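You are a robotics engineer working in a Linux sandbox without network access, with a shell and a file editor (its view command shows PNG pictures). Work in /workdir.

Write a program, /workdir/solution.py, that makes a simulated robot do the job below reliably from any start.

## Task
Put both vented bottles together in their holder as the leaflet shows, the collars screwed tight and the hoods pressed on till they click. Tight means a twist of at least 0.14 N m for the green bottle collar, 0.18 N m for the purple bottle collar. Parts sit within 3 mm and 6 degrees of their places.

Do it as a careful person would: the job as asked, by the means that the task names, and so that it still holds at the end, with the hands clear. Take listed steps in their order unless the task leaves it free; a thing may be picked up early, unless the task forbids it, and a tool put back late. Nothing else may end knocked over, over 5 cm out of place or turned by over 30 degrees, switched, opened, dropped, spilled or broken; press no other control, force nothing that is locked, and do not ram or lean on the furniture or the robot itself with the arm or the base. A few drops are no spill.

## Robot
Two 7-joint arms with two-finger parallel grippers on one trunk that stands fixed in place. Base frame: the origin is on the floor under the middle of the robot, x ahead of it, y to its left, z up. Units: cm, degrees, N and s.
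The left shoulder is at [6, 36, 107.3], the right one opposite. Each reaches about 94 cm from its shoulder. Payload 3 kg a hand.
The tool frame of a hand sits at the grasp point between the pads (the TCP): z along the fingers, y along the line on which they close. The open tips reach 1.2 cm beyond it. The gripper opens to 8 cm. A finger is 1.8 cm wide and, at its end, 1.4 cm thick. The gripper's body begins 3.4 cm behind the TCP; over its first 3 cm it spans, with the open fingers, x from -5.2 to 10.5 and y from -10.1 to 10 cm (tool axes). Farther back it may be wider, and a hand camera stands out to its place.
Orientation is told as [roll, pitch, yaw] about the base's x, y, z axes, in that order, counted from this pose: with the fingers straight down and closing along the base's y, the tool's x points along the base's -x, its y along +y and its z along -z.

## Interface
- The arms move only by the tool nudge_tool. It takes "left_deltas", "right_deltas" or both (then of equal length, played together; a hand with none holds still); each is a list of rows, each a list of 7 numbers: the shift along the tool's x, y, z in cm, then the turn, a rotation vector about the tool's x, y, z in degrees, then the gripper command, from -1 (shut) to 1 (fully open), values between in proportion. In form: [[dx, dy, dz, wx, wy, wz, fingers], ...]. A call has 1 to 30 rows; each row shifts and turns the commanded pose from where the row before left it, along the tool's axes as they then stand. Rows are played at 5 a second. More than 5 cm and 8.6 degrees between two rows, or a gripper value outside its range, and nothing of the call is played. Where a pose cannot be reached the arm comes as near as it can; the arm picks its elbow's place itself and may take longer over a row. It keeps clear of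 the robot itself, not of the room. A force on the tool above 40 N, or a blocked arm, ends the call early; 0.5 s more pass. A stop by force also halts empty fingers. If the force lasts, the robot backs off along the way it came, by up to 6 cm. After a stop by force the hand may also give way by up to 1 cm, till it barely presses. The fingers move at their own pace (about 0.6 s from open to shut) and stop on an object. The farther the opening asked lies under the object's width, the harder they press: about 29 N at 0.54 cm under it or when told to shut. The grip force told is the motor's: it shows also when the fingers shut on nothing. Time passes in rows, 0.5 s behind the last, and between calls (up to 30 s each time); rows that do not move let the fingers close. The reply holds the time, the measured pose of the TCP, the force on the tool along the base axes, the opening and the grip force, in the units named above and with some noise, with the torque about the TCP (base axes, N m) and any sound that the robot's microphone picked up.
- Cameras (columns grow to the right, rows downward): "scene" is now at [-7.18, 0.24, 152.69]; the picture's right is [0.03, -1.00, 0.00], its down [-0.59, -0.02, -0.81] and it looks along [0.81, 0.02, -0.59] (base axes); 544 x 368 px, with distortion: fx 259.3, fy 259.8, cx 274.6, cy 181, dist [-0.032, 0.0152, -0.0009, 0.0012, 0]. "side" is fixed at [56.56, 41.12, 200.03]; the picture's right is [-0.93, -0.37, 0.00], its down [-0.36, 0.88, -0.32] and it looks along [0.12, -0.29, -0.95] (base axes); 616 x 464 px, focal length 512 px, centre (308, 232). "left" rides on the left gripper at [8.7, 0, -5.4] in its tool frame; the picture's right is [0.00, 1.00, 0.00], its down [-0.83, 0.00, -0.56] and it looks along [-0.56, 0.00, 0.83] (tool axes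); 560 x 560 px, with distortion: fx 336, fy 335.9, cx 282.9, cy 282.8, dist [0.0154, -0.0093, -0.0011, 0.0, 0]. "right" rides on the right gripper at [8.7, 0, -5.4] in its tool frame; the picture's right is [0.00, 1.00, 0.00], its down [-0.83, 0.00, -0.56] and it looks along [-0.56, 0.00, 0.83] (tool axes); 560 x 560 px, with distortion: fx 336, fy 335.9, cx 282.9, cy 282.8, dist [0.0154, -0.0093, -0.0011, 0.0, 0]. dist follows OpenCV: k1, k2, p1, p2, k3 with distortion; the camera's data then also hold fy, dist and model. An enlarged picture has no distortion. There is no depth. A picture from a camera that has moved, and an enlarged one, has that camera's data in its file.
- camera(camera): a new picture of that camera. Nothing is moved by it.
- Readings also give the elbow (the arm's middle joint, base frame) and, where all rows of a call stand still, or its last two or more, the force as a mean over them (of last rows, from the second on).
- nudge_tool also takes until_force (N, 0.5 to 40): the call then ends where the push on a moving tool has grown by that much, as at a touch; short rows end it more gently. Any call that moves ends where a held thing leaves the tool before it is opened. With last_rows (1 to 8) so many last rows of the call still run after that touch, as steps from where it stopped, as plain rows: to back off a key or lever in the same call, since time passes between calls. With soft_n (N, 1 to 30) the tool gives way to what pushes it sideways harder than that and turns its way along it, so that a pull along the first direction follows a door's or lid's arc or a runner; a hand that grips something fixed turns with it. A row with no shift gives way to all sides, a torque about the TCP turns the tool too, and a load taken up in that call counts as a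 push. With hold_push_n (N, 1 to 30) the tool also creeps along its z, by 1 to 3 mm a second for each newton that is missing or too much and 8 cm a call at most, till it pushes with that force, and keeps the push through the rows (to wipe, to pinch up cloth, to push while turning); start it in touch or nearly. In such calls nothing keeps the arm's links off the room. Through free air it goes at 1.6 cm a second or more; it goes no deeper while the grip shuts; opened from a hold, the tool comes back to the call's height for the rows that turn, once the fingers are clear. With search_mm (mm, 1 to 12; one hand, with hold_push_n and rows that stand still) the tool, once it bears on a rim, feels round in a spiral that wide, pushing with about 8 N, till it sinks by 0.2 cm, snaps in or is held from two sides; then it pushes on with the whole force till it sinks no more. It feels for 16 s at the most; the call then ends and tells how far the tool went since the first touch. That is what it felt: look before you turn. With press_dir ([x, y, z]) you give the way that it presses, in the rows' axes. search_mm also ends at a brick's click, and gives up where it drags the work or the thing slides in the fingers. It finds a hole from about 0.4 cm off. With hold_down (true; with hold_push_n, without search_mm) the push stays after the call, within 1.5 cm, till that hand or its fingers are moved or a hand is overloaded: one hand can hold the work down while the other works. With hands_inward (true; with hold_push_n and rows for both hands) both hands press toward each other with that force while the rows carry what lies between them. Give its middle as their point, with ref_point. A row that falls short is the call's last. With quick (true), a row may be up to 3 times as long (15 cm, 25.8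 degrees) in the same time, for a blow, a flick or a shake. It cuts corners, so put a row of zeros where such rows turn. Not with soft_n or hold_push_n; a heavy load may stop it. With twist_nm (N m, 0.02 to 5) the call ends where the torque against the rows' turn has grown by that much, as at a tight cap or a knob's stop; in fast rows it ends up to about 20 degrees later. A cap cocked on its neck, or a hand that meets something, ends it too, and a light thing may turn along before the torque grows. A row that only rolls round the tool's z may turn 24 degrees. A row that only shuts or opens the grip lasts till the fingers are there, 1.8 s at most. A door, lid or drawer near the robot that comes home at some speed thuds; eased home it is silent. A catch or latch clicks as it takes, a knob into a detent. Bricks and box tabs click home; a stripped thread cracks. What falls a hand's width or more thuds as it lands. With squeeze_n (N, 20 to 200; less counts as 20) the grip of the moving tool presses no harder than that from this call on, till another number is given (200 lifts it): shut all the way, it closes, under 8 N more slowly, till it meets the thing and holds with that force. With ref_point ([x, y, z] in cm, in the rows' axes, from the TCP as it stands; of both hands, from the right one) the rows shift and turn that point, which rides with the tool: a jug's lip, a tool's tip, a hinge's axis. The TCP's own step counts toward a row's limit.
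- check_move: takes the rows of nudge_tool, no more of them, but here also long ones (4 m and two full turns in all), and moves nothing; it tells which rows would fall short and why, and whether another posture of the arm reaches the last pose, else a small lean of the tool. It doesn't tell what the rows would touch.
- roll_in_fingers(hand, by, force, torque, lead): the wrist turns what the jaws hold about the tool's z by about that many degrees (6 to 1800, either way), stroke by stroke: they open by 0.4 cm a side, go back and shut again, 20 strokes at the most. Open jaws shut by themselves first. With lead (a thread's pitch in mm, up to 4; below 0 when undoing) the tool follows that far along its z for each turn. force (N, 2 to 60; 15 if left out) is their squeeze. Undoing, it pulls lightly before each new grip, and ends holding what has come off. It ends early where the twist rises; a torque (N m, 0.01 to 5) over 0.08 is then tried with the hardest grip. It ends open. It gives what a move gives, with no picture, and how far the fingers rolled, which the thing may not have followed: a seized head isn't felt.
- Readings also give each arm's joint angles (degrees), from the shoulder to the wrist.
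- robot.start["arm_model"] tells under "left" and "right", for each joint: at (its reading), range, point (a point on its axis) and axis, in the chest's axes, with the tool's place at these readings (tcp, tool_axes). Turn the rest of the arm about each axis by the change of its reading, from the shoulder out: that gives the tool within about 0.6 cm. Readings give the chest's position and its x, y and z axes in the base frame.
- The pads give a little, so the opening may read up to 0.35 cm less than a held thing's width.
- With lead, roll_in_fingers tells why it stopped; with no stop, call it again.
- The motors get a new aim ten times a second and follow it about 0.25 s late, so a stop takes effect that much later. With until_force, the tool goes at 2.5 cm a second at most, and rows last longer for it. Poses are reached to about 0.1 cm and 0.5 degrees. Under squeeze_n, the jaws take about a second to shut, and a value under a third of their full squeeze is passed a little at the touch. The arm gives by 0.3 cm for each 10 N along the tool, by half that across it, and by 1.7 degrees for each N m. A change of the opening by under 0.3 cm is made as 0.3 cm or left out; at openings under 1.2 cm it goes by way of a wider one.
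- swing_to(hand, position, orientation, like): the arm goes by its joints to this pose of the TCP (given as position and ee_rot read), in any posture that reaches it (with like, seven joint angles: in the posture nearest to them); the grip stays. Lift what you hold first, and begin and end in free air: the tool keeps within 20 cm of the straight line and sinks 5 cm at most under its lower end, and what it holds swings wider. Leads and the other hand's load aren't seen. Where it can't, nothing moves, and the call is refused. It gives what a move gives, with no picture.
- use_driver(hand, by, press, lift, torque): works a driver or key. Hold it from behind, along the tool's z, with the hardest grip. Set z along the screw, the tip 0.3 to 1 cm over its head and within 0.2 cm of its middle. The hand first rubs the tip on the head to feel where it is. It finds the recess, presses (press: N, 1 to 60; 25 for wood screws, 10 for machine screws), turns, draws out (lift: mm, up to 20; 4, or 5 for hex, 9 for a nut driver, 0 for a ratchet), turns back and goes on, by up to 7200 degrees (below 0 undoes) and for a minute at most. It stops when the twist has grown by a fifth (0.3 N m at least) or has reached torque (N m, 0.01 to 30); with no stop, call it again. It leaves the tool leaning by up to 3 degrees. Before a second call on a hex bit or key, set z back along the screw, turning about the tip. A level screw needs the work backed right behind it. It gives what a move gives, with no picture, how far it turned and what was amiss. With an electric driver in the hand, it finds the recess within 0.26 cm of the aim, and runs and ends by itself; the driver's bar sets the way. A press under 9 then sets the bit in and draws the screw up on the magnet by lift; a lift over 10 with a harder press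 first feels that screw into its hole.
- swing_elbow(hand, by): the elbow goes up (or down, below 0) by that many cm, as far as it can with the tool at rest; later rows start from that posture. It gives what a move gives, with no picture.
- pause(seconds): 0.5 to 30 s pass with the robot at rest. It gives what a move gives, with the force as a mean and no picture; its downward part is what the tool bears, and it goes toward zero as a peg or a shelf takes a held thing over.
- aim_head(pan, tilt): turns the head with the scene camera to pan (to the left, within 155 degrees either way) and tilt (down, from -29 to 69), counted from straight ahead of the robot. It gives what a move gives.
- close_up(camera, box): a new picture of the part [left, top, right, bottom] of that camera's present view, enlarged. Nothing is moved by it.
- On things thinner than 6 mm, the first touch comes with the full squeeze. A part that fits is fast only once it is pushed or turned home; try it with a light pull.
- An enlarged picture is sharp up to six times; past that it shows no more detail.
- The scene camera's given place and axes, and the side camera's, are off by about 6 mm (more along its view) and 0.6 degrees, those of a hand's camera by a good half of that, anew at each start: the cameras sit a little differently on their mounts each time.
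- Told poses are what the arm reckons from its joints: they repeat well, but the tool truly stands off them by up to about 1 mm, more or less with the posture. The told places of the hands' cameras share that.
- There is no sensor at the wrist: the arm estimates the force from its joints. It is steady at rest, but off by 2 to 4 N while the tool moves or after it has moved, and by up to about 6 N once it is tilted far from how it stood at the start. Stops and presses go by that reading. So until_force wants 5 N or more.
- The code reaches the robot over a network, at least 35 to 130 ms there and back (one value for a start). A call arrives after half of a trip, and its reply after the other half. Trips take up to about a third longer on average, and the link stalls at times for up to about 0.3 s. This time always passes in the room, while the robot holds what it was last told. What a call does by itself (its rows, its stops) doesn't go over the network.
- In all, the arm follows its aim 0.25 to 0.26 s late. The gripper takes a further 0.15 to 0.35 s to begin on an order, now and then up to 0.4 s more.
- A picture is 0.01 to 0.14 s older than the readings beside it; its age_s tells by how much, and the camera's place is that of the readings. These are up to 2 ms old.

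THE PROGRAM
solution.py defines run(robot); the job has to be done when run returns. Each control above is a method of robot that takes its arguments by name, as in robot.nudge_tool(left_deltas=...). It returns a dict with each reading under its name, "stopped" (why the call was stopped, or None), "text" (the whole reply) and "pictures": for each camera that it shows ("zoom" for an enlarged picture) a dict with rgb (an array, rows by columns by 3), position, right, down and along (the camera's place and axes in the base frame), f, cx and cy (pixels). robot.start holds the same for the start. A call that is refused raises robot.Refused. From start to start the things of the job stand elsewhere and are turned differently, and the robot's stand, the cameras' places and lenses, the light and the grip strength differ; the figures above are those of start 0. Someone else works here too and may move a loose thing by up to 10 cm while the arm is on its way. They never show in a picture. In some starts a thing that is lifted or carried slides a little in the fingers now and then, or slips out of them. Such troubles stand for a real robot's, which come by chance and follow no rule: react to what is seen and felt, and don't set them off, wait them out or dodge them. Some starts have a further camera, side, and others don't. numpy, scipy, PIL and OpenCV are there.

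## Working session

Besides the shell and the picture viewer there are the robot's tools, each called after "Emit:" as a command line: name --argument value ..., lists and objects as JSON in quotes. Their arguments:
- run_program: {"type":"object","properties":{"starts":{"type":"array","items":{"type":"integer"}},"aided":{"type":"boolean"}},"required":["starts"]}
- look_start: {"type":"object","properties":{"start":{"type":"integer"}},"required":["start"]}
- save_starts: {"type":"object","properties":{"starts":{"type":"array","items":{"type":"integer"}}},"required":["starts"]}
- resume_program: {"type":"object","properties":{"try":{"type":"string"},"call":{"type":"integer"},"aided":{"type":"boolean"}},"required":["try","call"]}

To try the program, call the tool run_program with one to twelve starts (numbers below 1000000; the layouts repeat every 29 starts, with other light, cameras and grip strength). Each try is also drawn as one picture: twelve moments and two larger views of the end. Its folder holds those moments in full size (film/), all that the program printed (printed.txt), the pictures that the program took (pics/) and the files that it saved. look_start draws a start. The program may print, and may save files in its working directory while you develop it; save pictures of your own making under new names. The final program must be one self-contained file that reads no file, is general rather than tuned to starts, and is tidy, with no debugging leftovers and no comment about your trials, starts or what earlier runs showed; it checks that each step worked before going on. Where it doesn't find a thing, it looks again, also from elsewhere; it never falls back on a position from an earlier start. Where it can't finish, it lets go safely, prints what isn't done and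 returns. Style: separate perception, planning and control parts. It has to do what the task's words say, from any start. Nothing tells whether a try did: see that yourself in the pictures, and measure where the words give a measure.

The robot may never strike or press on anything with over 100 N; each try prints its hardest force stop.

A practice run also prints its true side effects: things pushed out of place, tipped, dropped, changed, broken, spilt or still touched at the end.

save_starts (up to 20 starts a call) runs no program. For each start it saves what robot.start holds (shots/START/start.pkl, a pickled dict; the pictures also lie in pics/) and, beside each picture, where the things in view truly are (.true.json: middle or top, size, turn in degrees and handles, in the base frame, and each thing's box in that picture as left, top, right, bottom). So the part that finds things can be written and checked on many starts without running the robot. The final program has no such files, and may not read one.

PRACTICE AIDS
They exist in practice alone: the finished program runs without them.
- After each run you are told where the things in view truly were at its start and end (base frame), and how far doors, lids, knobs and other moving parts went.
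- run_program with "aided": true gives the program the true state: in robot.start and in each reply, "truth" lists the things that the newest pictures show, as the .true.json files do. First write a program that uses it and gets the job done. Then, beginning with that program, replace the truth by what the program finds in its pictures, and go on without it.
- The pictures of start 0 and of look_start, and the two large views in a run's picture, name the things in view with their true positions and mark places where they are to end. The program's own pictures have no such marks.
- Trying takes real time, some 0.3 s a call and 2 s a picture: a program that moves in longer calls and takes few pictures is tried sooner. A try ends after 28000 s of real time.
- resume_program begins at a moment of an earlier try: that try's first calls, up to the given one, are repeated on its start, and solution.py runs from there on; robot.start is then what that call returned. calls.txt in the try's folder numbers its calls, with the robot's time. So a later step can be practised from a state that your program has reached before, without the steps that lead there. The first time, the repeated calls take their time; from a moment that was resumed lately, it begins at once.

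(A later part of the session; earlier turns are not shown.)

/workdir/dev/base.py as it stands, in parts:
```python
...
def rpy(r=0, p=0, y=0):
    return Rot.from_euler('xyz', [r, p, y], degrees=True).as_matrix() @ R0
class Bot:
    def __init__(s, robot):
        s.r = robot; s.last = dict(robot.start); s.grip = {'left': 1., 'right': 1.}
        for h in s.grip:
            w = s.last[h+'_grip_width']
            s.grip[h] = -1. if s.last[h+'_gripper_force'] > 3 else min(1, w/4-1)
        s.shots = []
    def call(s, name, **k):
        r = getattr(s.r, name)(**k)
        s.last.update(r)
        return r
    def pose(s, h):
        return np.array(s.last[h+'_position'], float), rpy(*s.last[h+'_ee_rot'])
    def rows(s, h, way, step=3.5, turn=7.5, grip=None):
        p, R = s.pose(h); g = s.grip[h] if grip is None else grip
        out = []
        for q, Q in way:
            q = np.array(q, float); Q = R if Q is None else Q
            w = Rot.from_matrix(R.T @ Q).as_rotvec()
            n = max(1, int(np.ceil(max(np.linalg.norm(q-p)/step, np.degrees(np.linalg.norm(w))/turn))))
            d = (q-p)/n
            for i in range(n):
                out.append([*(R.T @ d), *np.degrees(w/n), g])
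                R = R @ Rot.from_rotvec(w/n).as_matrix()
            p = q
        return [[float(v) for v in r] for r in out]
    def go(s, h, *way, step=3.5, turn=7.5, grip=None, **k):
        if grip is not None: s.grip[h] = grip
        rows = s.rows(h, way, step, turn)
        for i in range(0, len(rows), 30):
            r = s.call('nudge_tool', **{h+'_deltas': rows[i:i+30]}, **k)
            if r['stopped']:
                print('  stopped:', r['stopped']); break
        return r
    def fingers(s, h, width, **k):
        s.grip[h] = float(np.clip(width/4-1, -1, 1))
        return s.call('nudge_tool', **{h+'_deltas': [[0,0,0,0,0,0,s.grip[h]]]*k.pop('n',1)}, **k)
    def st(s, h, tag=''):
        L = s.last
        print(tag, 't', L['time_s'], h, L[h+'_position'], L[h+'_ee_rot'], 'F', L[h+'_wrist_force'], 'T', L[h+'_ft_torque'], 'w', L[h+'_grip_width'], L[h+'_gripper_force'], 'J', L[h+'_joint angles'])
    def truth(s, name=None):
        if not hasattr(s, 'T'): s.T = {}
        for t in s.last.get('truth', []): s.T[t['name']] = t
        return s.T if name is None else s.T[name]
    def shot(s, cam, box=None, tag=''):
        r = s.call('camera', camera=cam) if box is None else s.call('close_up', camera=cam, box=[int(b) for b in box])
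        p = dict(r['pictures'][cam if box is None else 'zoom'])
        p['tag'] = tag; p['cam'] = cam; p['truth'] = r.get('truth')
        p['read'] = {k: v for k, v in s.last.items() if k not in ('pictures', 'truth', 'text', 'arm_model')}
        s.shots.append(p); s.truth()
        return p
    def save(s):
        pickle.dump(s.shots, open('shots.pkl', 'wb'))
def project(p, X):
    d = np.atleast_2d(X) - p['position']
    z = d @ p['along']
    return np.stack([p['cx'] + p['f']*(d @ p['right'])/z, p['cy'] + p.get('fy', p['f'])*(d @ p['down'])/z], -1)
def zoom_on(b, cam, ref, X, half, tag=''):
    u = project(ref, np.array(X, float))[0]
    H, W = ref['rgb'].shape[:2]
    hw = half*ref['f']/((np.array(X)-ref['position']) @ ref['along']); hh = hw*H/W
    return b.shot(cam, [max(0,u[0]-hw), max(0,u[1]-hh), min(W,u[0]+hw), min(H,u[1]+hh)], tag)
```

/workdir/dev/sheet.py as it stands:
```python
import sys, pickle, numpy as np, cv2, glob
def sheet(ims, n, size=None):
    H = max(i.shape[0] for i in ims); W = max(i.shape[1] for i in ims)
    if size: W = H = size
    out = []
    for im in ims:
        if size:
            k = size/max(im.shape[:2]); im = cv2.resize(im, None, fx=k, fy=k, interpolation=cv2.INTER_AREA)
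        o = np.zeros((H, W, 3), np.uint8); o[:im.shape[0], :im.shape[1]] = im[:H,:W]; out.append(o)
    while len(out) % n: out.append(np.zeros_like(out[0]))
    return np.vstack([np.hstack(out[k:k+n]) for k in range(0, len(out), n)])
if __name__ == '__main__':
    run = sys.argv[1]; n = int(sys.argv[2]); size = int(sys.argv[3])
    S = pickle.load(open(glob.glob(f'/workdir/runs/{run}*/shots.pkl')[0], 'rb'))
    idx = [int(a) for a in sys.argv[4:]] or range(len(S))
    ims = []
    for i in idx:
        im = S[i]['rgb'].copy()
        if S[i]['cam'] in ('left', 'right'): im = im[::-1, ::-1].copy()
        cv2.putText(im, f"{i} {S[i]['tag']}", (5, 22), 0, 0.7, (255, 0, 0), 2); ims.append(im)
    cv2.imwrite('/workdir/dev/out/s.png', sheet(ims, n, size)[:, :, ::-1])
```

View /workdir/dev/out/s.png

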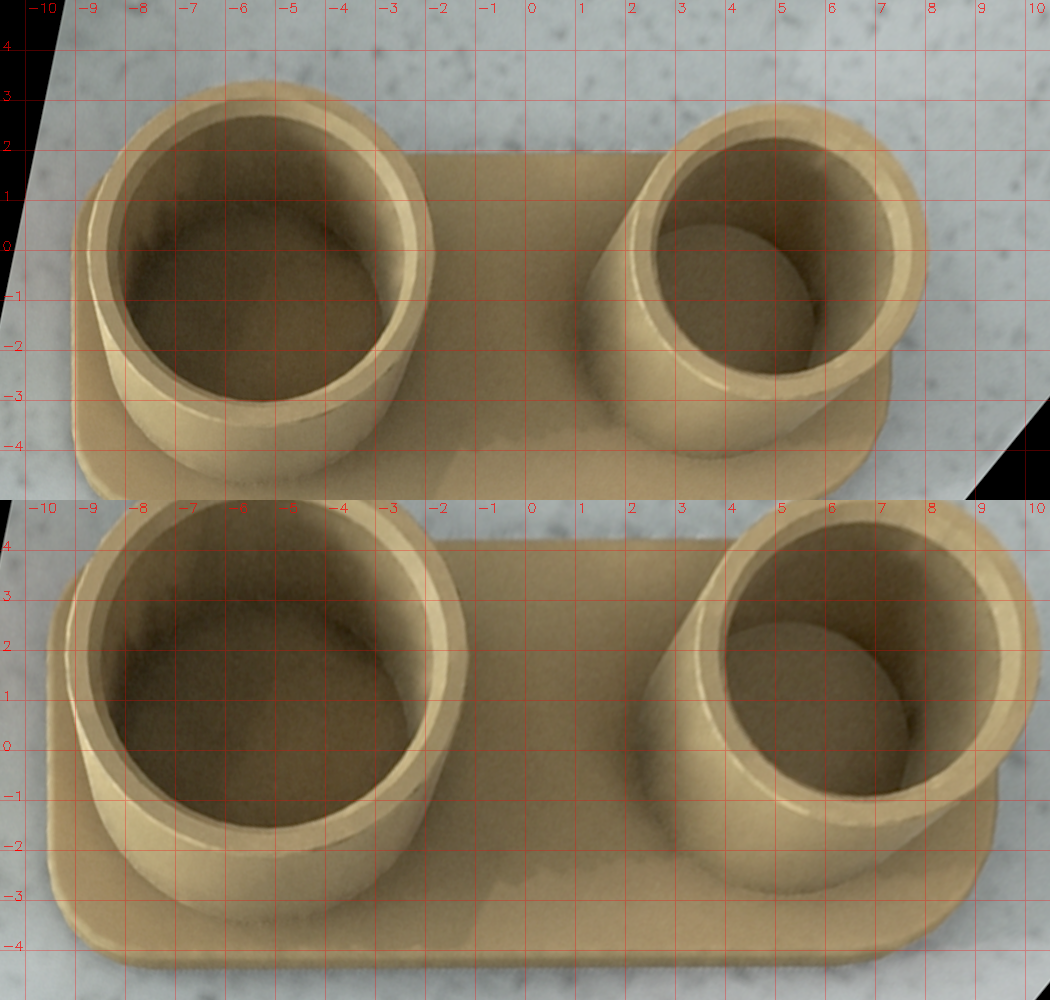

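```bash
cd /workdir; cat >> dev/base.py <<'EOF'
def tt(b, *names):
    b.call('camera', camera='side'); b.truth()
    for n in names:
        t = b.T[n]; print('   T', n, t['centre'], 'yaw', t['yaw'], 'tilt', t['tilt'], t['foot_top_z'])
def cups(b):
    t = b.truth('twin bottle holder'); a = np.radians(t['yaw']); u = np.array([np.cos(a), np.sin(a)])
    return np.array(t['centre'][:2]) - 5.17*u, np.array(t['centre'][:2]) + 5.17*u, t['yaw']+90
EOF
cat > dev/e2.py <<'EOF'
def run(robot):
    b = Bot(robot); T = b.truth()
    b.go('left', ([70, 22, 118], rpy())); b.st('left')
    for i in range(3):
        b.call('pause', seconds=0.5); b.st('left', 'pause')
    for i in range(3):
        b.call('nudge_tool', left_deltas=[[0,0,0,0,0,0,1]]); b.st('left', 'zero')
    for i in range(6):
        b.call('nudge_tool', left_deltas=[[0.03,0,0,0,0,0,1]]); b.st('left', 'tiny')
    for i in range(3):
        b.call('nudge_tool', left_deltas=[[-0.2,0,0,0,0,0,1]]); b.st('left', 'back')
    cw, cn, hy = cups(b)
    n = 'tall vented bottle'; c = T[n]['centre']
    b.go('left', ([c[0], c[1], 110], rpy()), grip=0.5)
    b.go('left', ([c[0], c[1], 104.1], rpy()), step=1.5); b.st('left')
    r = b.fingers('left', 0, squeeze_n=20); b.st('left', 'grip'); print(r['stopped'])
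    b.go('left', ([c[0], c[1], 112], rpy()), step=1.5); b.st('left'); tt(b, n)
    b.shot('left')
    b.go('left', ([*cw, 112], rpy()), ([*cw, 108], rpy())); b.st('left'); tt(b, n)
    b.shot('left')
    r = b.go('left', ([*cw, 103.8], rpy()), step=0.3, until_force=8); b.st('left'); tt(b, n, 'twin bottle holder'); print(r['text'][:300])
    b.call('pause', seconds=0.5); b.st('left', 'pause')
    b.go('left', (b.pose('left')[0], rpy(0,0,-20)), turn=2); b.st('left', 'turned'); tt(b, n, 'twin bottle holder')
    b.call('pause', seconds=0.5); b.st('left', 'pause')
    b.fingers('left', 6)
    b.go('left', ([*cw, 112], rpy())); tt(b, n)
    b.shot('left')
    b.save()
EOF
cat dev/base.py dev/e2.py > solution.py
```

```text
(no output)
```

Emit:
run_program --starts '[1]' --aided true

```text
start 1: the program ran to its end; ended at 37 s after 35 calls; force stops 0; side effects: none; picture: runs/004_start1/film.png
truly, at the start (base frame, cm): twin bottle holder middle [76.9, 2.7, 92.8], turned -85.0 degrees; tall vented bottle middle [74.9, 33.2, 98.1], turned -90.0 degrees; wide vent tube middle [75.3, 41.2, 98.1], turned -180.0 degrees; wide latex teat middle [67.4, 25.2, 93.4], turned -180.0 degrees; short vented bottle middle [77.0, -22.8, 96.6], turned -79.0 degrees; narrow vent tube middle [79.1, -30.5, 96.6], turned -169.0 degrees; narrow latex teat middle [68.1, -16.4, 93.4], turned -169.0 degrees; green bottle collar middle [74.9, 24.7, 92.5], turned -180.0 degrees; green teat hood middle [66.9, 33.2, 93.6], turned -180.0 degrees; purple bottle collar middle [75.4, -14.4, 92.5], turned -169.0 degrees; purple teat hood middle [69.2, -24.4, 93.6], turned -169.0 degrees; short bottle rack middle [73.0, -23.1, 94.7], turned -79.0 degrees; tall bottle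 rack middle [70.9, 32.7, 96.2], turned -90.0 degrees
truly, at the end (base frame, cm): twin bottle holder middle [76.9, 2.7, 92.8], turned -85.0 degrees; tall vented bottle middle [76.4, 7.9, 98.5], turned -110.0 degrees; wide vent tube middle [75.3, 41.2, 98.1], turned -180.0 degrees; wide latex teat middle [67.4, 25.2, 93.4], turned -180.0 degrees; short vented bottle middle [77.0, -22.8, 96.6], turned -79.0 degrees; narrow vent tube middle [79.1, -30.5, 96.6], turned -169.0 degrees; narrow latex teat middle [68.1, -16.4, 93.4], turned -169.0 degrees; green bottle collar middle [74.9, 24.7, 92.5], turned -180.0 degrees; green teat hood middle [66.9, 33.2, 93.6], turned -180.0 degrees; purple bottle collar middle [75.4, -14.4, 92.5], turned -169.0 degrees; purple teat hood middle [69.2, -24.4, 93.6], turned -169.0 degrees; puree pot middle [93.0, 5.0, 93.5], turned -90.0 degrees; tall bottle rack middle [70.9, 32.7, 96.2], turned -90.0 degrees; bottle leaflet middle [90.8, 35.8, 104.3], turned -91.0 degrees; water jug middle [105.0, -5.0, 97.0], turned 0.0 degrees; coffee bean dish middle [94.0, -18.0, 93.3], turned -90.0 degrees
]
back t 14.4 left [70.23, 22.02, 118.01] [0.0, -0.1, 0.0] F [0.3, 0.8, 0.4] T [-0.05, 0.15, 0.02] w 8.0 0.0 J [5.6, 18.6, 8.3, 77.8, -2.7, 83.7, 13.8]
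back t 15.2 left [70.42, 22.03, 118.0] [0.0, -0.1, 0.0] F [-0.2, 1.3, 0.5] T [-0.07, 0.15, -0.04] w 8.0 0.1 J [5.7, 19.1, 8.3, 77.1, -2.7, 83.9, 13.8]
 t 18.2 left [74.89, 33.22, 104.18] [-0.1, 0.1, 0.0] F [1.2, 2.0, 1.9] T [-0.15, 0.3, -0.04] w 6.0 0.0 J [-1.4, 26.7, 4.6, 85.7, -2.1, 67.8, 3.5]
grip t 19.9 left [74.92, 33.22, 104.3] [-0.1, 0.0, 0.0] F [0.2, 1.3, 5.1] T [-0.05, 0.32, -0.04] w 4.29 17.2 J [-1.4, 26.6, 4.6, 85.7, -2.1, 67.8, 3.5]
None
 t 21.7 left [74.89, 33.2, 111.83] [-0.1, 0.1, 0.0] F [0.2, 0.2, -0.1] T [0.08, 0.28, -0.06] w 4.29 16.9 J [-1.2, 25.2, 4.6, 76.9, -1.9, 78.1, 3.4]
   T tall vented bottle [74.8, 33.2, 105.6] yaw -90.0 tilt 0 [98.9, 112.4]
 t 24.6 left [76.46, 7.8, 107.92] [0.2, 0.0, 0.2] F [-0.7, 0.5, 1.8] T [0.0, 0.13, -0.05] w 4.29 16.5 J [17.7, 45.0, 8.0, 50.3, -5.8, 85.0, 24.1]
   T tall vented bottle [76.4, 7.8, 101.7] yaw -90.0 tilt 0 [95.0, 108.5]
  stopped: stopped in row 14 (left hand): the force on the tool changed by as much as was asked; the commanded pose now lies on the row's line, as far along as the tool got
 t 28.4 left [76.47, 7.85, 104.71] [0.0, -0.1, 0.1] F [1.5, 0.1, 1.2] T [-0.01, 0.25, 0.04] w 4.29 16.9 J [17.2, 43.9, 7.9, 57.1, -5.6, 79.2, 24.2]
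   T tall vented bottle [76.4, 7.8, 98.6] yaw -90.0 tilt 0 [91.8, 105.3]
   T twin bottle holder [76.9, 2.7, 92.8] yaw -85.0 tilt 0 [91.0, 94.6]
time_s: 28.4
left_position: [76.47, 7.85, 104.71]
left_ee_rot: [0.0, -0.1, 0.1]
left_wrist_force: [1.5, 0.1, 1.2]
left_ft_torque: [-0.01, 0.25, 0.04]
left_grip_width: 4.29
left_gripper_force: 16.9
left_joint angles: [17.2, 43.9, 7.9, 57.1, -5.6, 79.2, 24.2]
left_elbow: [32.21, 26.7, 124.4]
right_pos
pause t 29.8 left [76.47, 7.84, 104.71] [0.0, -0.1, 0.1] F [1.1, -0.1, 1.2] T [0.02, 0.26, 0.02] w 4.29 17.5 J [17.2, 43.9, 7.9, 57.1, -5.6, 79.2, 24.2]
turned t 32.7 left [76.5, 7.81, 104.71] [0.2, -0.1, -20.0] F [-0.7, 0.1, 3.0] T [0.24, 0.05, 0.03] w 4.29 17.1 J [15.7, 44.2, 10.8, 56.9, -7.8, 79.4, 4.8]
   T tall vented bottle [76.4, 7.8, 98.6] yaw -110.0 tilt 0 [91.8, 105.3]
   T twin bottle holder [76.9, 2.7, 92.8] yaw -85.0 tilt 0 [91.0, 94.6]
pause t 33.9 left [76.49, 7.8, 104.71] [0.2, -0.1, -20.0] F [-0.2, -0.4, 1.8] T [0.11, -0.01, 0.03] w 4.29 17.0 J [15.7, 44.2, 10.8, 56.9, -7.8, 79.4, 4.9]
   T tall vented bottle [76.4, 7.9, 98.5] yaw -110.0 tilt 0 [91.8, 105.3]
```

```bash
cd /workdir; cut -c1-150 $(ls -d runs/* | tail -1)/printed.txt | head -24
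```

```text
 t 1.8 left [69.96, 22.02, 117.99] [0.0, 0.0, 0.0] F [-1.2, -0.3, 2.2] T [0.13, -0.02, -0.01] w 8.0 0.0 J [5.6, 18.2, 8.3, 78.4, -2.6, 83.6, 13.8]
pause t 2.9 left [69.96, 22.0, 118.0] [0.0, -0.1, 0.0] F [-1.1, 0.8, 1.1] T [-0.04, 0.02, -0.08] w 8.0 0.1 J [5.6, 18.1, 8.3, 78.6, -2.6, 83.5, 13.8]
pause t 4.0 left [69.95, 22.0, 118.0] [0.0, -0.1, 0.0] F [-1.0, 0.8, 1.2] T [0.0, 0.04, -0.06] w 8.0 0.1 J [5.6, 18.1, 8.3, 78.6, -2.6, 83.5, 13.8]
pause t 5.2 left [69.95, 22.0, 118.0] [0.0, -0.1, 0.0] F [-1.1, 0.5, 1.1] T [-0.02, 0.02, -0.08] w 8.0 0.1 J [5.6, 18.1, 8.3, 78.6, -2.6, 83.5, 13.8]
zero t 6.2 left [69.95, 22.0, 118.0] [0.0, -0.1, 0.0] F [-1.1, 0.8, 1.2] T [-0.04, 0.01, -0.06] w 8.0 0.1 J [5.6, 18.1, 8.3, 78.6, -2.6, 83.5, 13.8]
zero t 7.0 left [69.95, 21.99, 118.0] [0.0, -0.1, 0.0] F [-1.1, 0.8, 0.9] T [-0.03, 0.04, -0.09] w 8.0 0.1 J [5.6, 18.1, 8.3, 78.6, -2.6, 83.5, 13.8]
zero t 7.8 left [69.95, 22.0, 118.0] [0.0, -0.1, 0.0] F [-1.1, 0.8, 1.0] T [0.0, 0.0, -0.07] w 8.0 0.0 J [5.6, 18.1, 8.3, 78.6, -2.6, 83.5, 13.8]
tiny t 8.6 left [69.95, 21.99, 118.0] [0.0, -0.1, 0.0] F [-0.9, 0.6, 1.2] T [0.0, 0.04, -0.07] w 8.0 0.0 J [5.6, 18.1, 8.3, 78.6, -2.6, 83.5, 13.8]
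tiny t 9.5 left [69.95, 22.0, 118.0] [0.0, -0.1, 0.0] F [-1.0, 0.7, 1.2] T [-0.02, 0.03, -0.06] w 8.0 0.1 J [5.6, 18.1, 8.3, 78.6, -2.6, 83.5, 13.8]
tiny t 10.3 left [69.95, 21.99, 118.0] [0.0, -0.1, 0.0] F [-1.1, 0.8, 1.2] T [-0.04, 0.02, -0.09] w 8.0 0.2 J [5.6, 18.1, 8.3, 78.6, -2.6, 83.5, 13.8]
tiny t 11.1 left [69.88, 22.0, 118.0] [0.0, -0.1, 0.0] F [-0.4, 0.5, 1.0] T [0.03, 0.05, -0.06] w 8.0 0.1 J [5.6, 17.8, 8.3, 78.9, -2.6, 83.3, 13.9]
tiny t 11.9 left [69.88, 22.0, 117.98] [0.0, -0.1, 0.0] F [-0.3, 0.6, 1.0] T [0.02, 0.04, -0.04] w 8.0 0.1 J [5.6, 17.8, 8.3, 78.9, -2.6, 83.4, 13.9]
tiny t 12.7 left [69.88, 22.0, 117.99] [0.0, -0.1, 0.0] F [-0.3, 0.8, 0.9] T [-0.01, 0.07, -0.07] w 8.0 0.0 J [5.6, 17.8, 8.3, 78.9, -2.6, 83.4, 13.9]
back t 13.6 left [70.03, 21.98, 118.02] [0.0, -0.1, 0.0] F [-0.2, 0.5, 0.6] T [-0.02, 0.19, 0.01] w 8.0 0.0 J [5.6, 18.2, 8.3, 78.4, -2.6, 83.6, 13.8]
back t 14.4 left [70.23, 22.02, 118.01] [0.0, -0.1, 0.0] F [0.3, 0.8, 0.4] T [-0.05, 0.15, 0.02] w 8.0 0.0 J [5.6, 18.6, 8.3, 77.8, -2.7, 83.7, 13.8]
back t 15.2 left [70.42, 22.03, 118.0] [0.0, -0.1, 0.0] F [-0.2, 1.3, 0.5] T [-0.07, 0.15, -0.04] w 8.0 0.1 J [5.7, 19.1, 8.3, 77.1, -2.7, 83.9, 13.8]
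 t 18.2 left [74.89, 33.22, 104.18] [-0.1, 0.1, 0.0] F [1.2, 2.0, 1.9] T [-0.15, 0.3, -0.04] w 6.0 0.0 J [-1.4, 26.7, 4.6, 85.7, -2.1, 67.8, 3.5]
grip t 19.9 left [74.92, 33.22, 104.3] [-0.1, 0.0, 0.0] F [0.2, 1.3, 5.1] T [-0.05, 0.32, -0.04] w 4.29 17.2 J [-1.4, 26.6, 4.6, 85.7, -2.1, 67.8, 3.5
None
 t 21.7 left [74.89, 33.2, 111.83] [-0.1, 0.1, 0.0] F [0.2, 0.2, -0.1] T [0.08, 0.28, -0.06] w 4.29 16.9 J [-1.2, 25.2, 4.6, 76.9, -1.9, 78.1, 3.4]
   T tall vented bottle [74.8, 33.2, 105.6] yaw -90.0 tilt 0 [98.9, 112.4]
 t 24.6 left [76.46, 7.8, 107.92] [0.2, 0.0, 0.2] F [-0.7, 0.5, 1.8] T [0.0, 0.13, -0.05] w 4.29 16.5 J [17.7, 45.0, 8.0, 50.3, -5.8, 85.0, 24.1]
   T tall vented bottle [76.4, 7.8, 101.7] yaw -90.0 tilt 0 [95.0, 108.5]
  stopped: stopped in row 14 (left hand): the force on the tool changed by as much as was asked; the commanded pose now lies on the row's line, as far
```

```bash
cd /workdir; python3 - <<'EOF'
s=open('dev/base.py').read()
s=s.replace("""        s.shots = []
    def call""","""        s.shots = []; s.cmd = {h: s.pose(h) for h in s.grip}
    def sync(s, h): s.cmd[h] = s.pose(h)
    def call""")
s=s.replace("p, R = s.pose(h); g = s.grip[h]","p, R = s.cmd[h]; g = s.grip[h]")
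s=s.replace("""            p = q
        return""","""            p = q
        s.cmd[h] = (p, R)
        return""")
s=s.replace("""                print('  stopped:', r['stopped']); break
        return r""","""                print('  stopped:', r['stopped'][:110])
                p, R = s.pose(h)
                if 'until_force' in k: s.cmd[h] = (np.array([*s.cmd[h][0][:2], p[2]]), s.cmd[h][1])
                else: s.sync(h)
                break
        s.notes(r)
        return r
    def notes(s, r):
        for l in r['text'].split('\\n'):
            if l and not l.startswith(('left_', 'right_', 'time_s', 'chest', 'head', 'left joints', 'right joints', 'stopped')): print('   >', l[:300])""")
s=s.replace("L[h+'_gripper_force'], 'J', L[h+'_joint angles'])","L[h+'_gripper_force'])")
s=s.replace("b.call('camera', camera='side'); b.truth()","b.call('camera', camera='scene'); b.truth()")
s+='''
SET = {'left': dict(N=2.2, H=13.5, bottle='tall vented bottle', vent='wide vent tube', teat='wide latex teat', collar='green bottle collar', hood='green teat hood'),
       'right': dict(N=1.7, H=10.5, bottle='short vented bottle', vent='narrow vent tube', teat='narrow latex teat', collar='purple bottle collar', hood='purple teat hood')}
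HOME = {'left': [58, 28, 122], 'right': [58, -28, 122]}
def look(b, h, name):
    b.shot(h); return b.truth(name)
def pick(b, h, name, dz, width, yaw=0, up=113, squeeze=20):
    t = b.truth(name); c = t['centre']; z = t['foot_top_z'][1] + dz; R = rpy(0,0,yaw)
    b.go(h, ([c[0], c[1], max(up, z+5)], R), grip=min(1,(width+1.6)/4-1))
    t = look(b, h, name); c = t['centre']
    b.go(h, ([c[0], c[1], z], R), step=2); b.st(h, 'at '+name)
    b.fingers(h, 0, squeeze_n=squeeze); b.st(h, 'grip')
    b.go(h, ([c[0], c[1], up], R), step=2); b.st(h, 'up')
    t = look(b, h, name); p = b.pose(h)[0]
    off = np.array([*t['centre'][:2], t['foot_top_z'][0]]) - p
    print('   off', off, 'tilt', t['tilt'])
    return off
def place(b, h, name, off, xy, foot, yaw=0, up=113, above=2.0, force=7, over=0.5):
    R = rpy(0,0,yaw); R1 = b.cmd[h][1]
    off = R @ R1.T @ off
    q = np.array([*xy, foot]) - off
    b.go(h, ([*q[:2], max(up, q[2]+above)], R), (q+[0,0,above], R)); b.st(h, 'over')
    b.shot(h, tag='over')
    b.go(h, (q-[0,0,over], R), step=0.3, until_force=force); b.st(h, 'down'); print('   short', b.pose(h)[0][2]-q[2])
    t = look(b, h, name); print('   T', t['centre'], t['tilt'], t['yaw'], t['foot_top_z'])
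def release(b, h, name, width, up=116):
    b.fingers(h, width+1.4, n=2)
    p, R = b.cmd[h]
    b.go(h, ([*p[:2], up], R))
    t = look(b, h, name); print('   released', name, t['centre'], t['tilt'], t['yaw'], t['foot_top_z'])
def home(b, h):
    b.go(h, (HOME[h], rpy()))
'''
open('dev/base.py','w').write(s)
EOF
cat > dev/e3.py <<'EOF'
def run(robot):
    b = Bot(robot); T = b.truth()
    cw, cn, hy = cups(b); C = {'left': cw, 'right': cn}
    Y = {'left': 0, 'right': hy+90}
    for h in ('left', 'right'): home(b, h)
    for h in ('right', 'left'):
        S = SET[h]; N = S['N']
        off = pick(b, h, S['bottle'], -0.6, 2*N, up=100+S['H'])
        place(b, h, S['bottle'], off, C[h], 91.8, 0, up=100+S['H'], above=3.5)
        if h == 'left':
            r = b.call('nudge_tool', left_deltas=[[0,0,0,0,0,0,-1]]*4, hold_push_n=15); b.notes(r); b.st(h, 'push')
            for i in range(2):
                r = b.call('nudge_tool', left_deltas=[[0,0,0,0,0,2,-1]]*5+[[0,0,0,0,0,0,-1]]*4, hold_push_n=15); b.notes(r); b.st(h, 'turn'); tt(b, S['bottle'], 'twin bottle holder')
            r = b.call('nudge_tool', left_deltas=[[0,0,0,0,0,-2,-1]]*10+[[0,0,0,0,0,0,-1]]*4, hold_push_n=15); b.notes(r); b.st(h, 'turn'); tt(b, S['bottle'], 'twin bottle holder')
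            b.sync(h)
        release(b, h, S['bottle'], 2*N); home(b, h)
    for h in ('right', 'left'):
        S = SET[h]; N = S['N']; top = 91.8+S['H']; L = S['H']-1.9
        off = pick(b, h, S['vent'], -0.1, 2*N-2.1, up=top+L+1.5)
        place(b, h, S['vent'], off, b.T[S['bottle']]['centre'][:2], top+1.6-L, Y[h], up=top+L+1.5, above=2)
        release(b, h, S['vent'], 2*N-2.1); home(b, h)
    for h in ('right', 'left'):
        S = SET[h]; N = S['N']; top = 91.8+S['H']
        off = pick(b, h, S['teat'], -2.4, 2*N-1.1, yaw={'left':0,'right':0}[h], up=114)
        place(b, h, S['teat'], off, b.T[S['vent']]['centre'][:2], top+0.2, Y[h], up=114, above=2)
        release(b, h, S['teat'], 2*N-1.1); home(b, h)
    b.save()
EOF
cat dev/base.py dev/e3.py > solution.py
cat > dev/p.sh <<'EOF'
#!/bin/bash
# print the log of the newest run (or run $1)
d=$(ls -d /workdir/runs/${1}* | tail -1); echo $d; cut -c1-${W:-170} $d/printed.txt
EOF
chmod +x dev/p.sh
```

```text
(no output)
```

Emit:
run_program --starts '[1]' --aided true

```text
start 1: the program ran to its end; ended at 139 s after 93 calls; force stops 3, the hardest at 42 N; side effects: feed short on the floor; picture: runs/005_start1/film.png
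truly, at the start (base frame, cm): twin bottle holder middle [76.9, 2.7, 92.8], turned -85.0 degrees; tall vented bottle middle [74.9, 33.2, 98.1], turned -90.0 degrees; wide vent tube middle [75.3, 41.2, 98.1], turned -180.0 degrees; wide latex teat middle [67.4, 25.2, 93.4], turned -180.0 degrees; short vented bottle middle [77.0, -22.8, 96.6], turned -79.0 degrees; narrow vent tube middle [79.1, -30.5, 96.6], turned -169.0 degrees; narrow latex teat middle [68.1, -16.4, 93.4], turned -169.0 degrees; green bottle collar middle [74.9, 24.7, 92.5], turned -180.0 degrees; green teat hood middle [66.9, 33.2, 93.6], turned -180.0 degrees; purple bottle collar middle [75.4, -14.4, 92.5], turned -169.0 degrees; purple teat hood middle [69.2, -24.4, 93.6], turned -169.0 degrees; short bottle rack middle [73.0, -23.1, 94.7], turned -79.0 degrees; tall bottle rack middle [70.9, 32.7, 96.2], turned -90.0 degrees
truly, at the end (base frame, cm): twin bottle holder middle [77.0, 2.6, 92.8], turned -85.0 degrees; tall vented bottle middle [78.3, 6.0, 99.6], turned -78.0 degrees; wide vent tube middle [77.9, 14.1, 92.4], turned -121.0 degrees; wide latex teat middle [67.3, 25.4, 93.4], turned 180.0 degrees; short vented bottle middle [14.1, -22.6, 2.3], turned 128.0 degrees; narrow vent tube middle [79.2, -30.2, 96.6], turned -168.0 degrees; narrow latex teat middle [68.1, -16.2, 93.4], turned -168.0 degrees; green bottle collar middle [75.2, 25.0, 92.5], turned -179.0 degrees; green teat hood middle [70.6, 23.0, 94.1], turned -158.0 degrees; purple bottle collar middle [75.3, -14.3, 92.5], turned -168.0 degrees; purple teat hood middle [69.3, -23.9, 93.6], turned -169.0 degrees; tall bottle rack middle [70.9, 32.8, 96.2], turned -90.0 degrees; short bottle rack middle [73.0, -22.8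, 94.7], turned -78.0 degrees; bottle leaflet middle [90.8, 35.8, 104.3], turned -91.0 degrees; coffee bean dish middle [94.0, -18.0, 93.3], turned -90.0 degrees
 the tool passed its limit at 42 N (the readings are from after the
   > stops so far: 2, the hardest at 42 N
at narrow latex teat t 101.0 right [67.79, -21.46, 97.07] [0.1, -0.5, -0.1] F [0.7, 2.0, 1.7] T [-0.19, 0.17, -0.11] w 3.9 0.0
grip t 103.2 right [67.78, -21.5, 97.03] [0.0, -0.5, -0.2] F [1.0, 1.4, -0.1] T [-0.23, 0.13, -0.07] w 0.0 0.1
   > stops so far: 2, the hardest at 42 N
up t 105.6 right [68.16, -16.34, 114.01] [-0.1, 0.2, -0.3] F [0.2, 0.4, 1.2] T [-0.08, 0.06, -0.16] w 0.0 0.0
   off [ -0.06   0.14 -22.61] tilt 0
   > right hand out of reach, approached as far as the arm can: row 10 (row 10: the arm is stretched; short by 1.7 cm and 7.0 degrees)
   > stops so far: 2, the hardest at 42 N
over t 108.6 right [75.94, -25.92, 123.04] [0.1, 0.2, 66.4] F [2.1, 1.4, -0.2] T [-0.17, 0.3, -0.11] w 0.0 0.2
   > stops so far: 2, the hardest at 42 N
down t 111.2 right [75.96, -25.93, 120.48] [0.1, 0.2, 66.3] F [0.9, 2.0, 0.9] T [-0.2, 0.05, 0.09] w 0.0 0.1
   short -4.630000000000024
   T [68.1, -16.2, 93.4] 0 -168.0 [91.4, 95.4]
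   > stops so far: 2, the hardest at 42 N
   released narrow latex teat [68.1, -16.2, 93.4] 0 -168.0 [91.4, 95.4]
   > stops so far: 2, the hardest at 42 N
   > stops so far: 2, the hardest at 42 N
  stopped: stopped in row 11 (left hand): the force on the tool passed its limit at 40 N (the readings are from after the
   > stops so far: 3, the hardest at 42 N
at wide latex teat t 123.0 left [66.41, 33.78, 95.77] [-0.8, -0.3, -0.2] F [-0.1, 1.2, 2.3] T [-0.08, 0.25, -0.07] w 5.04 4.1
grip t 124.2 left [66.43, 33.79, 95.82] [-0.7, -0.3, -0.2] F [-0.4, 1.9, 2.3] T [-0.11, 0.25, -0.1] w 4.98 19.9
   > stops so far: 3, the hardest at 42 N
up t 127.0 left [67.33, 25.2, 114.15] [0.3, 0.1, -0.2] F [0.6, 1.0, 0.5] T [-0.01, 0.46, -0.13] w 4.98 19.9
   off [  0.07   0.1  -22.75] tilt 0
   > left hand out of reach, approached as far as the arm can: row 5 (row 5: the arm is stretched; short by 2.0 cm and 0.0 degrees)
   > stops so far: 3, the hardest at 42 N
over t 129.5 left [73.85, 18.36, 124.28] [0.1, -0.1, -0.1] F [0.9, 2.0, 1.4] T [-0.19, 0.2, 0.04] w 4.67 18.6
   > stops so far: 3, the hardest at 42 N
down t 132.0 left [73.86, 18.34, 121.83] [0.1, 0.0, -0.1] F [1.2, 0.4, 1.4] T [-0.08, 0.39, 0.04] w 4.67 18.5
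   short -6.419999999999973
   T [67.4, 25.3, 93.4] 0 -180.0 [91.4, 95.4]
   > stops so far: 3, the hardest at 42 N
   released wide latex teat [67.3, 25.4, 93.4] 0 180.0 [91.4, 95.4]
   > stops so far: 3, the hardest at 42 N
```

```bash
cd /workdir; dev/p.sh | grep -v -e '^at ' -e '^up ' -e '^over'
```

```text
/workdir/runs/005_start1
grip t 8.2 right [77.04, -22.77, 101.32] [0.0, 0.1, -0.1] F [-0.5, 0.7, -0.8] T [0.05, -0.08, -0.28] w 3.21 20.4
   off [-0.01 -0.07 -9.9 ] tilt 0
   > right hand out of reach, approached as far as the arm can: row 5 (row 5: the arm is stretched; short by 1.7 cm and 0.0 degrees)
down t 15.4 right [77.15, -7.52, 106.45] [0.0, 0.1, -0.1] F [0.6, 0.8, 0.4] T [-0.2, -0.07, 0.1] w 3.21 20.2
   short 4.75
   T [77.1, -7.5, 101.8] 0 -79.0 [96.5, 107.0]
   > right hand out of reach, approached as far as the arm can: row 2 (row 2: the arm is stretched; short by 1.1 cm and 0.0 degrees)
   > heard: thud, thud
   released short vented bottle [31.1, -28.3, 6.5] 114 43.0 [1.7, 11.2]
grip t 27.5 left [74.92, 33.24, 104.31] [-0.1, -0.2, 0.0] F [0.9, 1.7, 3.4] T [-0.06, 0.31, 0.06] w 4.28 20.4
   off [ -0.04   0.07 -12.97] tilt 0
   > left hand out of reach, approached as far as the arm can: row 8 (row 8: the arm is stretched; short by 0.7 cm and 0.0 degrees)
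down t 35.1 left [76.33, 8.5, 109.36] [-0.1, -0.1, 0.0] F [0.4, 0.0, 0.9] T [-0.01, 0.31, -0.08] w 4.28 20.3
   short 4.590000000000003
   T [76.3, 8.5, 103.2] 0 -90.0 [96.4, 109.9]
push t 36.6 left [76.35, 8.5, 107.83] [-0.1, -0.1, 0.0] F [0.1, -0.7, 0.3] T [0.17, 0.23, 0.08] w 4.28 20.6
   > stops so far: 1, the hardest at 40 N
turn t 37.9 left [76.35, 8.48, 107.4] [0.1, -0.3, -3.5] F [-0.4, -0.8, 4.3] T [0.06, 0.42, -0.15] w 4.28 20.7
   T tall vented bottle [76.2, 8.6, 101.2] yaw -93.0 tilt 1 [94.4, 108.0]
   T twin bottle holder [76.9, 2.7, 92.8] yaw -85.0 tilt 0 [91.0, 94.6]
   > stops so far: 1, the hardest at 40 N
turn t 40.5 left [76.32, 8.43, 106.94] [0.4, -0.4, -13.4] F [-1.4, -0.6, 12.7] T [0.41, 0.44, -0.08] w 4.28 20.7
   T tall vented bottle [76.0, 8.6, 100.8] yaw -104.0 tilt 3 [93.9, 107.7]
   T twin bottle holder [76.9, 2.7, 92.6] yaw -85.0 tilt 1 [90.7, 94.5]
   > stops so far: 1, the hardest at 40 N
turn t 44.0 left [76.35, 8.43, 106.9] [0.0, -0.6, 6.3] F [-1.6, -1.7, 15.8] T [0.49, 0.02, 0.03] w 4.29 20.3
   T tall vented bottle [76.2, 8.5, 100.7] yaw -84.0 tilt 1 [93.9, 107.6]
   T twin bottle holder [76.9, 2.7, 92.6] yaw -85.0 tilt 0 [90.7, 94.5]
   > left hand out of reach, approached as far as the arm can: row 3 (row 3: the arm is stretched; short by 1.1 cm and 0.0 degrees)
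   > stops so far: 1, the hardest at 40 N
   released tall vented bottle [78.3, 6.0, 99.6] 30 -78.0 [91.8, 107.3]
   > stops so far: 1, the hardest at 40 N
   > stops so far: 1, the hardest at 40 N
   > stops so far: 1, the hardest at 40 N
grip t 58.3 right [78.91, -35.67, 97.29] [1.7, -1.0, 0.0] F [0.2, 0.5, 19.1] T [0.84, -0.03, -0.17] w 0.0 0.1
   > stops so far: 1, the hardest at 40 N
   off [  0.44   5.52 -15.38] tilt 0
   > stops so far: 1, the hardest at 40 N
   > stops so far: 1, the hardest at 40 N
down t 67.5 right [19.28, -27.73, 105.49] [-0.6, 0.0, 94.9] F [0.2, 0.8, 0.8] T [-0.12, 0.01, -0.1] w 0.0 0.2
   short -5.190000000000012
   T [79.2, -30.2, 96.6] 0 -168.0 [92.3, 100.9]
   > stops so far: 1, the hardest at 40 N
   released narrow vent tube [79.2, -30.2, 96.6] 0 -168.0 [92.3, 100.9]
   > stops so far: 1, the hardest at 40 N
   > stops so far: 1, the hardest at 40 N
   > stops so far: 1, the hardest at 40 N
grip t 82.4 left [75.09, 41.27, 103.85] [0.1, -0.7, 0.1] F [-1.4, 2.3, 31.2] T [-0.43, 0.34, 0.0] w 2.22 19.4
   > stops so far: 1, the hardest at 40 N
   off [  0.35  -0.06 -11.58] tilt 0
   > left hand out of reach, approached as far as the arm can: row 9 (row 9: the arm is stretched; short by 2.2 cm and 0.0 degrees)
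   > stops so far: 1, the hardest at 40 N
   > stops so far: 1, the hardest at 40 N
down t 90.6 left [77.06, 14.92, 113.81] [0.0, 0.3, 0.0] F [0.4, 0.1, 2.2] T [-0.08, 0.26, -0.03] w 2.13 19.4
   short 6.930000000000007
   T [77.4, 14.9, 108.0] 0 -178.0 [102.2, 113.8]
   > left hand out of reach, approached as far as the arm can: row 1 (row 1: the arm is stretched; short by 0.4 cm and 0.0 degrees)
   > stops so far: 1, the hardest at 40 N
   released wide vent tube [77.9, 14.4, 92.4] 80 -123.0 [88.8, 96.0]
   > stops so far: 1, the hardest at 40 N
   > stops so far: 1, the hardest at 40 N
  stopped: stopped in row 8 (right hand): the force on the tool passed its limit at 42 N (the readings are from after the
   > stops so far: 2, the hardest at 42 N
grip t 103.2 right [67.78, -21.5, 97.03] [0.0, -0.5, -0.2] F [1.0, 1.4, -0.1] T [-0.23, 0.13, -0.07] w 0.0 0.1
   > stops so far: 2, the hardest at 42 N
   off [ -0.06   0.14 -22.61] tilt 0
   > right hand out of reach, approached as far as the arm can: row 10 (row 10: the arm is stretched; short by 1.7 cm and 7.0 degrees)
   > stops so far: 2, the hardest at 42 N
   > stops so far: 2, the hardest at 42 N
down t 111.2 right [75.96, -25.93, 120.48] [0.1, 0.2, 66.3] F [0.9, 2.0, 0.9] T [-0.2, 0.05, 0.09] w 0.0 0.1
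   short -4.630000000000024
   T [68.1, -16.2, 93.4] 0 -168.0 [91.4, 95.4]
   > stops so far: 2, the hardest at 42 N
   released narrow latex teat [68.1, -16.2, 93.4] 0 -168.0 [91.4, 95.4]
   > stops so far: 2, the hardest at 42 N
   > stops so far: 2, the hardest at 42 N
  stopped: stopped in row 11 (left hand): the force on the tool passed its limit at 40 N (the readings are from after the
   > stops so far: 3, the hardest at 42 N
grip t 124.2 left [66.43, 33.79, 95.82] [-0.7, -0.3, -0.2] F [-0.4, 1.9, 2.3] T [-0.11, 0.25, -0.1] w 4.98 19.9
   > stops so far: 3, the hardest at 42 N
   off [  0.07   0.1  -22.75] tilt 0
   > left hand out of reach, approached as far as the arm can: row 5 (row 5: the arm is stretched; short by 2.0 cm and 0.0 degrees)
   > stops so far: 3, the hardest at 42 N
   > stops so far: 3, the hardest at 42 N
down t 132.0 left [73.86, 18.34, 121.83] [0.1, 0.0, -0.1] F [1.2, 0.4, 1.4] T [-0.08, 0.39, 0.04] w 4.67 18.5
   short -6.419999999999973
   T [67.4, 25.3, 93.4] 0 -180.0 [91.4, 95.4]
   > stops so far: 3, the hardest at 42 N
   released wide latex teat [67.3, 25.4, 93.4] 0 180.0 [91.4, 95.4]
   > stops so far: 3, the hardest at 42 N
```

```bash
cd /workdir; python3 - <<'EOF'
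s=open('dev/base.py').read()
s=s.replace("'right joints', 'stopped'))","'right joints', 'stopped', 'stops so far'))")
s=s.replace("""        s.notes(r)
        return r""","""        s.notes(r)
        if 'out of reach' in r['text']: s.save(); raise RuntimeError('reach')
        return r""")
open('dev/base.py','w').write(s)
EOF
cat > dev/e4.py <<'EOF'
def run(robot):
    b = Bot(robot); T = b.truth()
    b.go('right', ([55, -10, 112], rpy(0,0,0)))
    b.go('left', ([55, 16, 120], rpy(0,-56,-90))); b.st('left')
    ref = b.shot('left')
    zoom_on(b, 'left', ref, [53,-10,118], 12, 'side')
    zoom_on(b, 'left', ref, [55,-10,113], 5, 'side')
    b.go('right', ([55, -10, 112], rpy(0,0,-90)))
    zoom_on(b, 'left', ref, [55,-10,118], 12, 'front')
    zoom_on(b, 'left', ref, [55,-10,113], 7, 'front')
    b.fingers('right', 3, n=3)
    zoom_on(b, 'left', ref, [55,-10,113], 5, 'front')
    b.shot('right', [130,310,430,560], 'own')
    b.fingers('right', 0, n=3)
    zoom_on(b, 'left', ref, [55,-10,113], 5, 'front')
    b.shot('right', [205,340,355,490], 'own')
    b.save()
EOF
cat dev/base.py dev/e4.py > solution.py
```

```text
(no output)
```

Emit:
run_program --starts '[1]'

```text
start 1: the program ran to its end; ended at 13 s after 14 calls; force stops 0; side effects: none; picture: runs/006_start1/film.png
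truly, at the start (base frame, cm): twin bottle holder middle [76.9, 2.7, 92.8], turned -85.0 degrees; tall vented bottle middle [74.9, 33.2, 98.1], turned -90.0 degrees; wide vent tube middle [75.3, 41.2, 98.1], turned -180.0 degrees; wide latex teat middle [67.4, 25.2, 93.4], turned -180.0 degrees; short vented bottle middle [77.0, -22.8, 96.6], turned -79.0 degrees; narrow vent tube middle [79.1, -30.5, 96.6], turned -169.0 degrees; narrow latex teat middle [68.1, -16.4, 93.4], turned -169.0 degrees; green bottle collar middle [74.9, 24.7, 92.5], turned -180.0 degrees; green teat hood middle [66.9, 33.2, 93.6], turned -180.0 degrees; purple bottle collar middle [75.4, -14.4, 92.5], turned -169.0 degrees; purple teat hood middle [69.2, -24.4, 93.6], turned -169.0 degrees; short bottle rack middle [73.0, -23.1, 94.7], turned -79.0 degrees; tall bottle rack middle [70.9, 32.7, 96.2], turned -90.0 degrees
truly, at the end (base frame, cm): twin bottle holder middle [76.9, 2.7, 92.8], turned -85.0 degrees; tall vented bottle middle [74.9, 33.2, 98.1], turned -90.0 degrees; wide vent tube middle [75.3, 41.2, 98.1], turned -180.0 degrees; wide latex teat middle [67.4, 25.2, 93.4], turned -180.0 degrees; short vented bottle middle [77.0, -22.8, 96.6], turned -79.0 degrees; narrow vent tube middle [79.1, -30.5, 96.6], turned -169.0 degrees; narrow latex teat middle [68.1, -16.4, 93.4], turned -169.0 degrees; green bottle collar middle [74.9, 24.7, 92.5], turned -180.0 degrees; green teat hood middle [66.9, 33.2, 93.6], turned -180.0 degrees; purple bottle collar middle [75.4, -14.4, 92.5], turned -169.0 degrees; purple teat hood middle [69.2, -24.4, 93.6], turned -169.0 degrees; short bottle rack middle [73.0, -23.1, 94.7], turned -79.0 degrees; tall bottle rack middle [70.9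, 32.7, 96.2], turned -90.0 degrees; coffee bean dish middle [94.0, -18.0, 93.3], turned -90.0 degrees
 t 5.1 left [55.02, 16.03, 120.03] [0.3, -56.0, -90.2] F [-0.6, 1.1, 1.4] T [0.09, 0.18, 0.1] w 8.0 0.0
```

```bash
cd /workdir; cat > /tmp/a.py <<'EOF'
import pickle, numpy as np, cv2, sys, glob
sys.path.insert(0,'dev')
from base import project, rpy
from sheet import sheet
S = pickle.load(open(glob.glob('runs/006*/shots.pkl')[0],'rb'))
def view(p,ax,xr,zr,k,off=0):
    R=rpy(*p['read']['right_ee_rot']); c=np.array(p['read']['right_position'])
    X,Z=np.meshgrid(np.arange(*xr,1/k),np.arange(*zr,1/k))
    P=c+X[...,None]*R[:,ax]+Z[...,None]*R[:,2]+np.array([0,off,0])
    uv=project(p,P.reshape(-1,3)).reshape(*X.shape,2).astype(np.float32)
    im=cv2.remap(p['rgb'],uv[...,0],uv[...,1],cv2.INTER_CUBIC); ov=im.copy()
    for x in range(int(xr[0]),int(xr[1])+1):
        cv2.line(ov,(int((x-xr[0])*k),0),(int((x-xr[0])*k),999),(255,0,0),1); cv2.putText(im,str(x),(int((x-xr[0])*k)+2,12),0,0.4,(255,0,0),1)
    for z in range(int(zr[0]),int(zr[1])+1):
        cv2.line(ov,(0,int((z-zr[0])*k)),(2000,int((z-zr[0])*k)),(255,0,0),1); cv2.putText(im,str(z),(2,int((z-zr[0])*k)),0,0.4,(255,0,0),1)
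    return cv2.addWeighted(im,.75,ov,.25,0)
ims=[view(S[1],0,(-8,12),(-16,3),30),view(S[3],1,(-12,12),(-16,3),26),view(S[4],1,(-7,7),(-6,3),45),view(S[5],1,(-4.5,4.5),(-5,3),65),S[6]['rgb'],S[8]['rgb']]
cv2.imwrite('dev/out/s.png',sheet(ims,3)[:,:,::-1])
EOF
python3 /tmp/a.py
```

```text
(no output)
```

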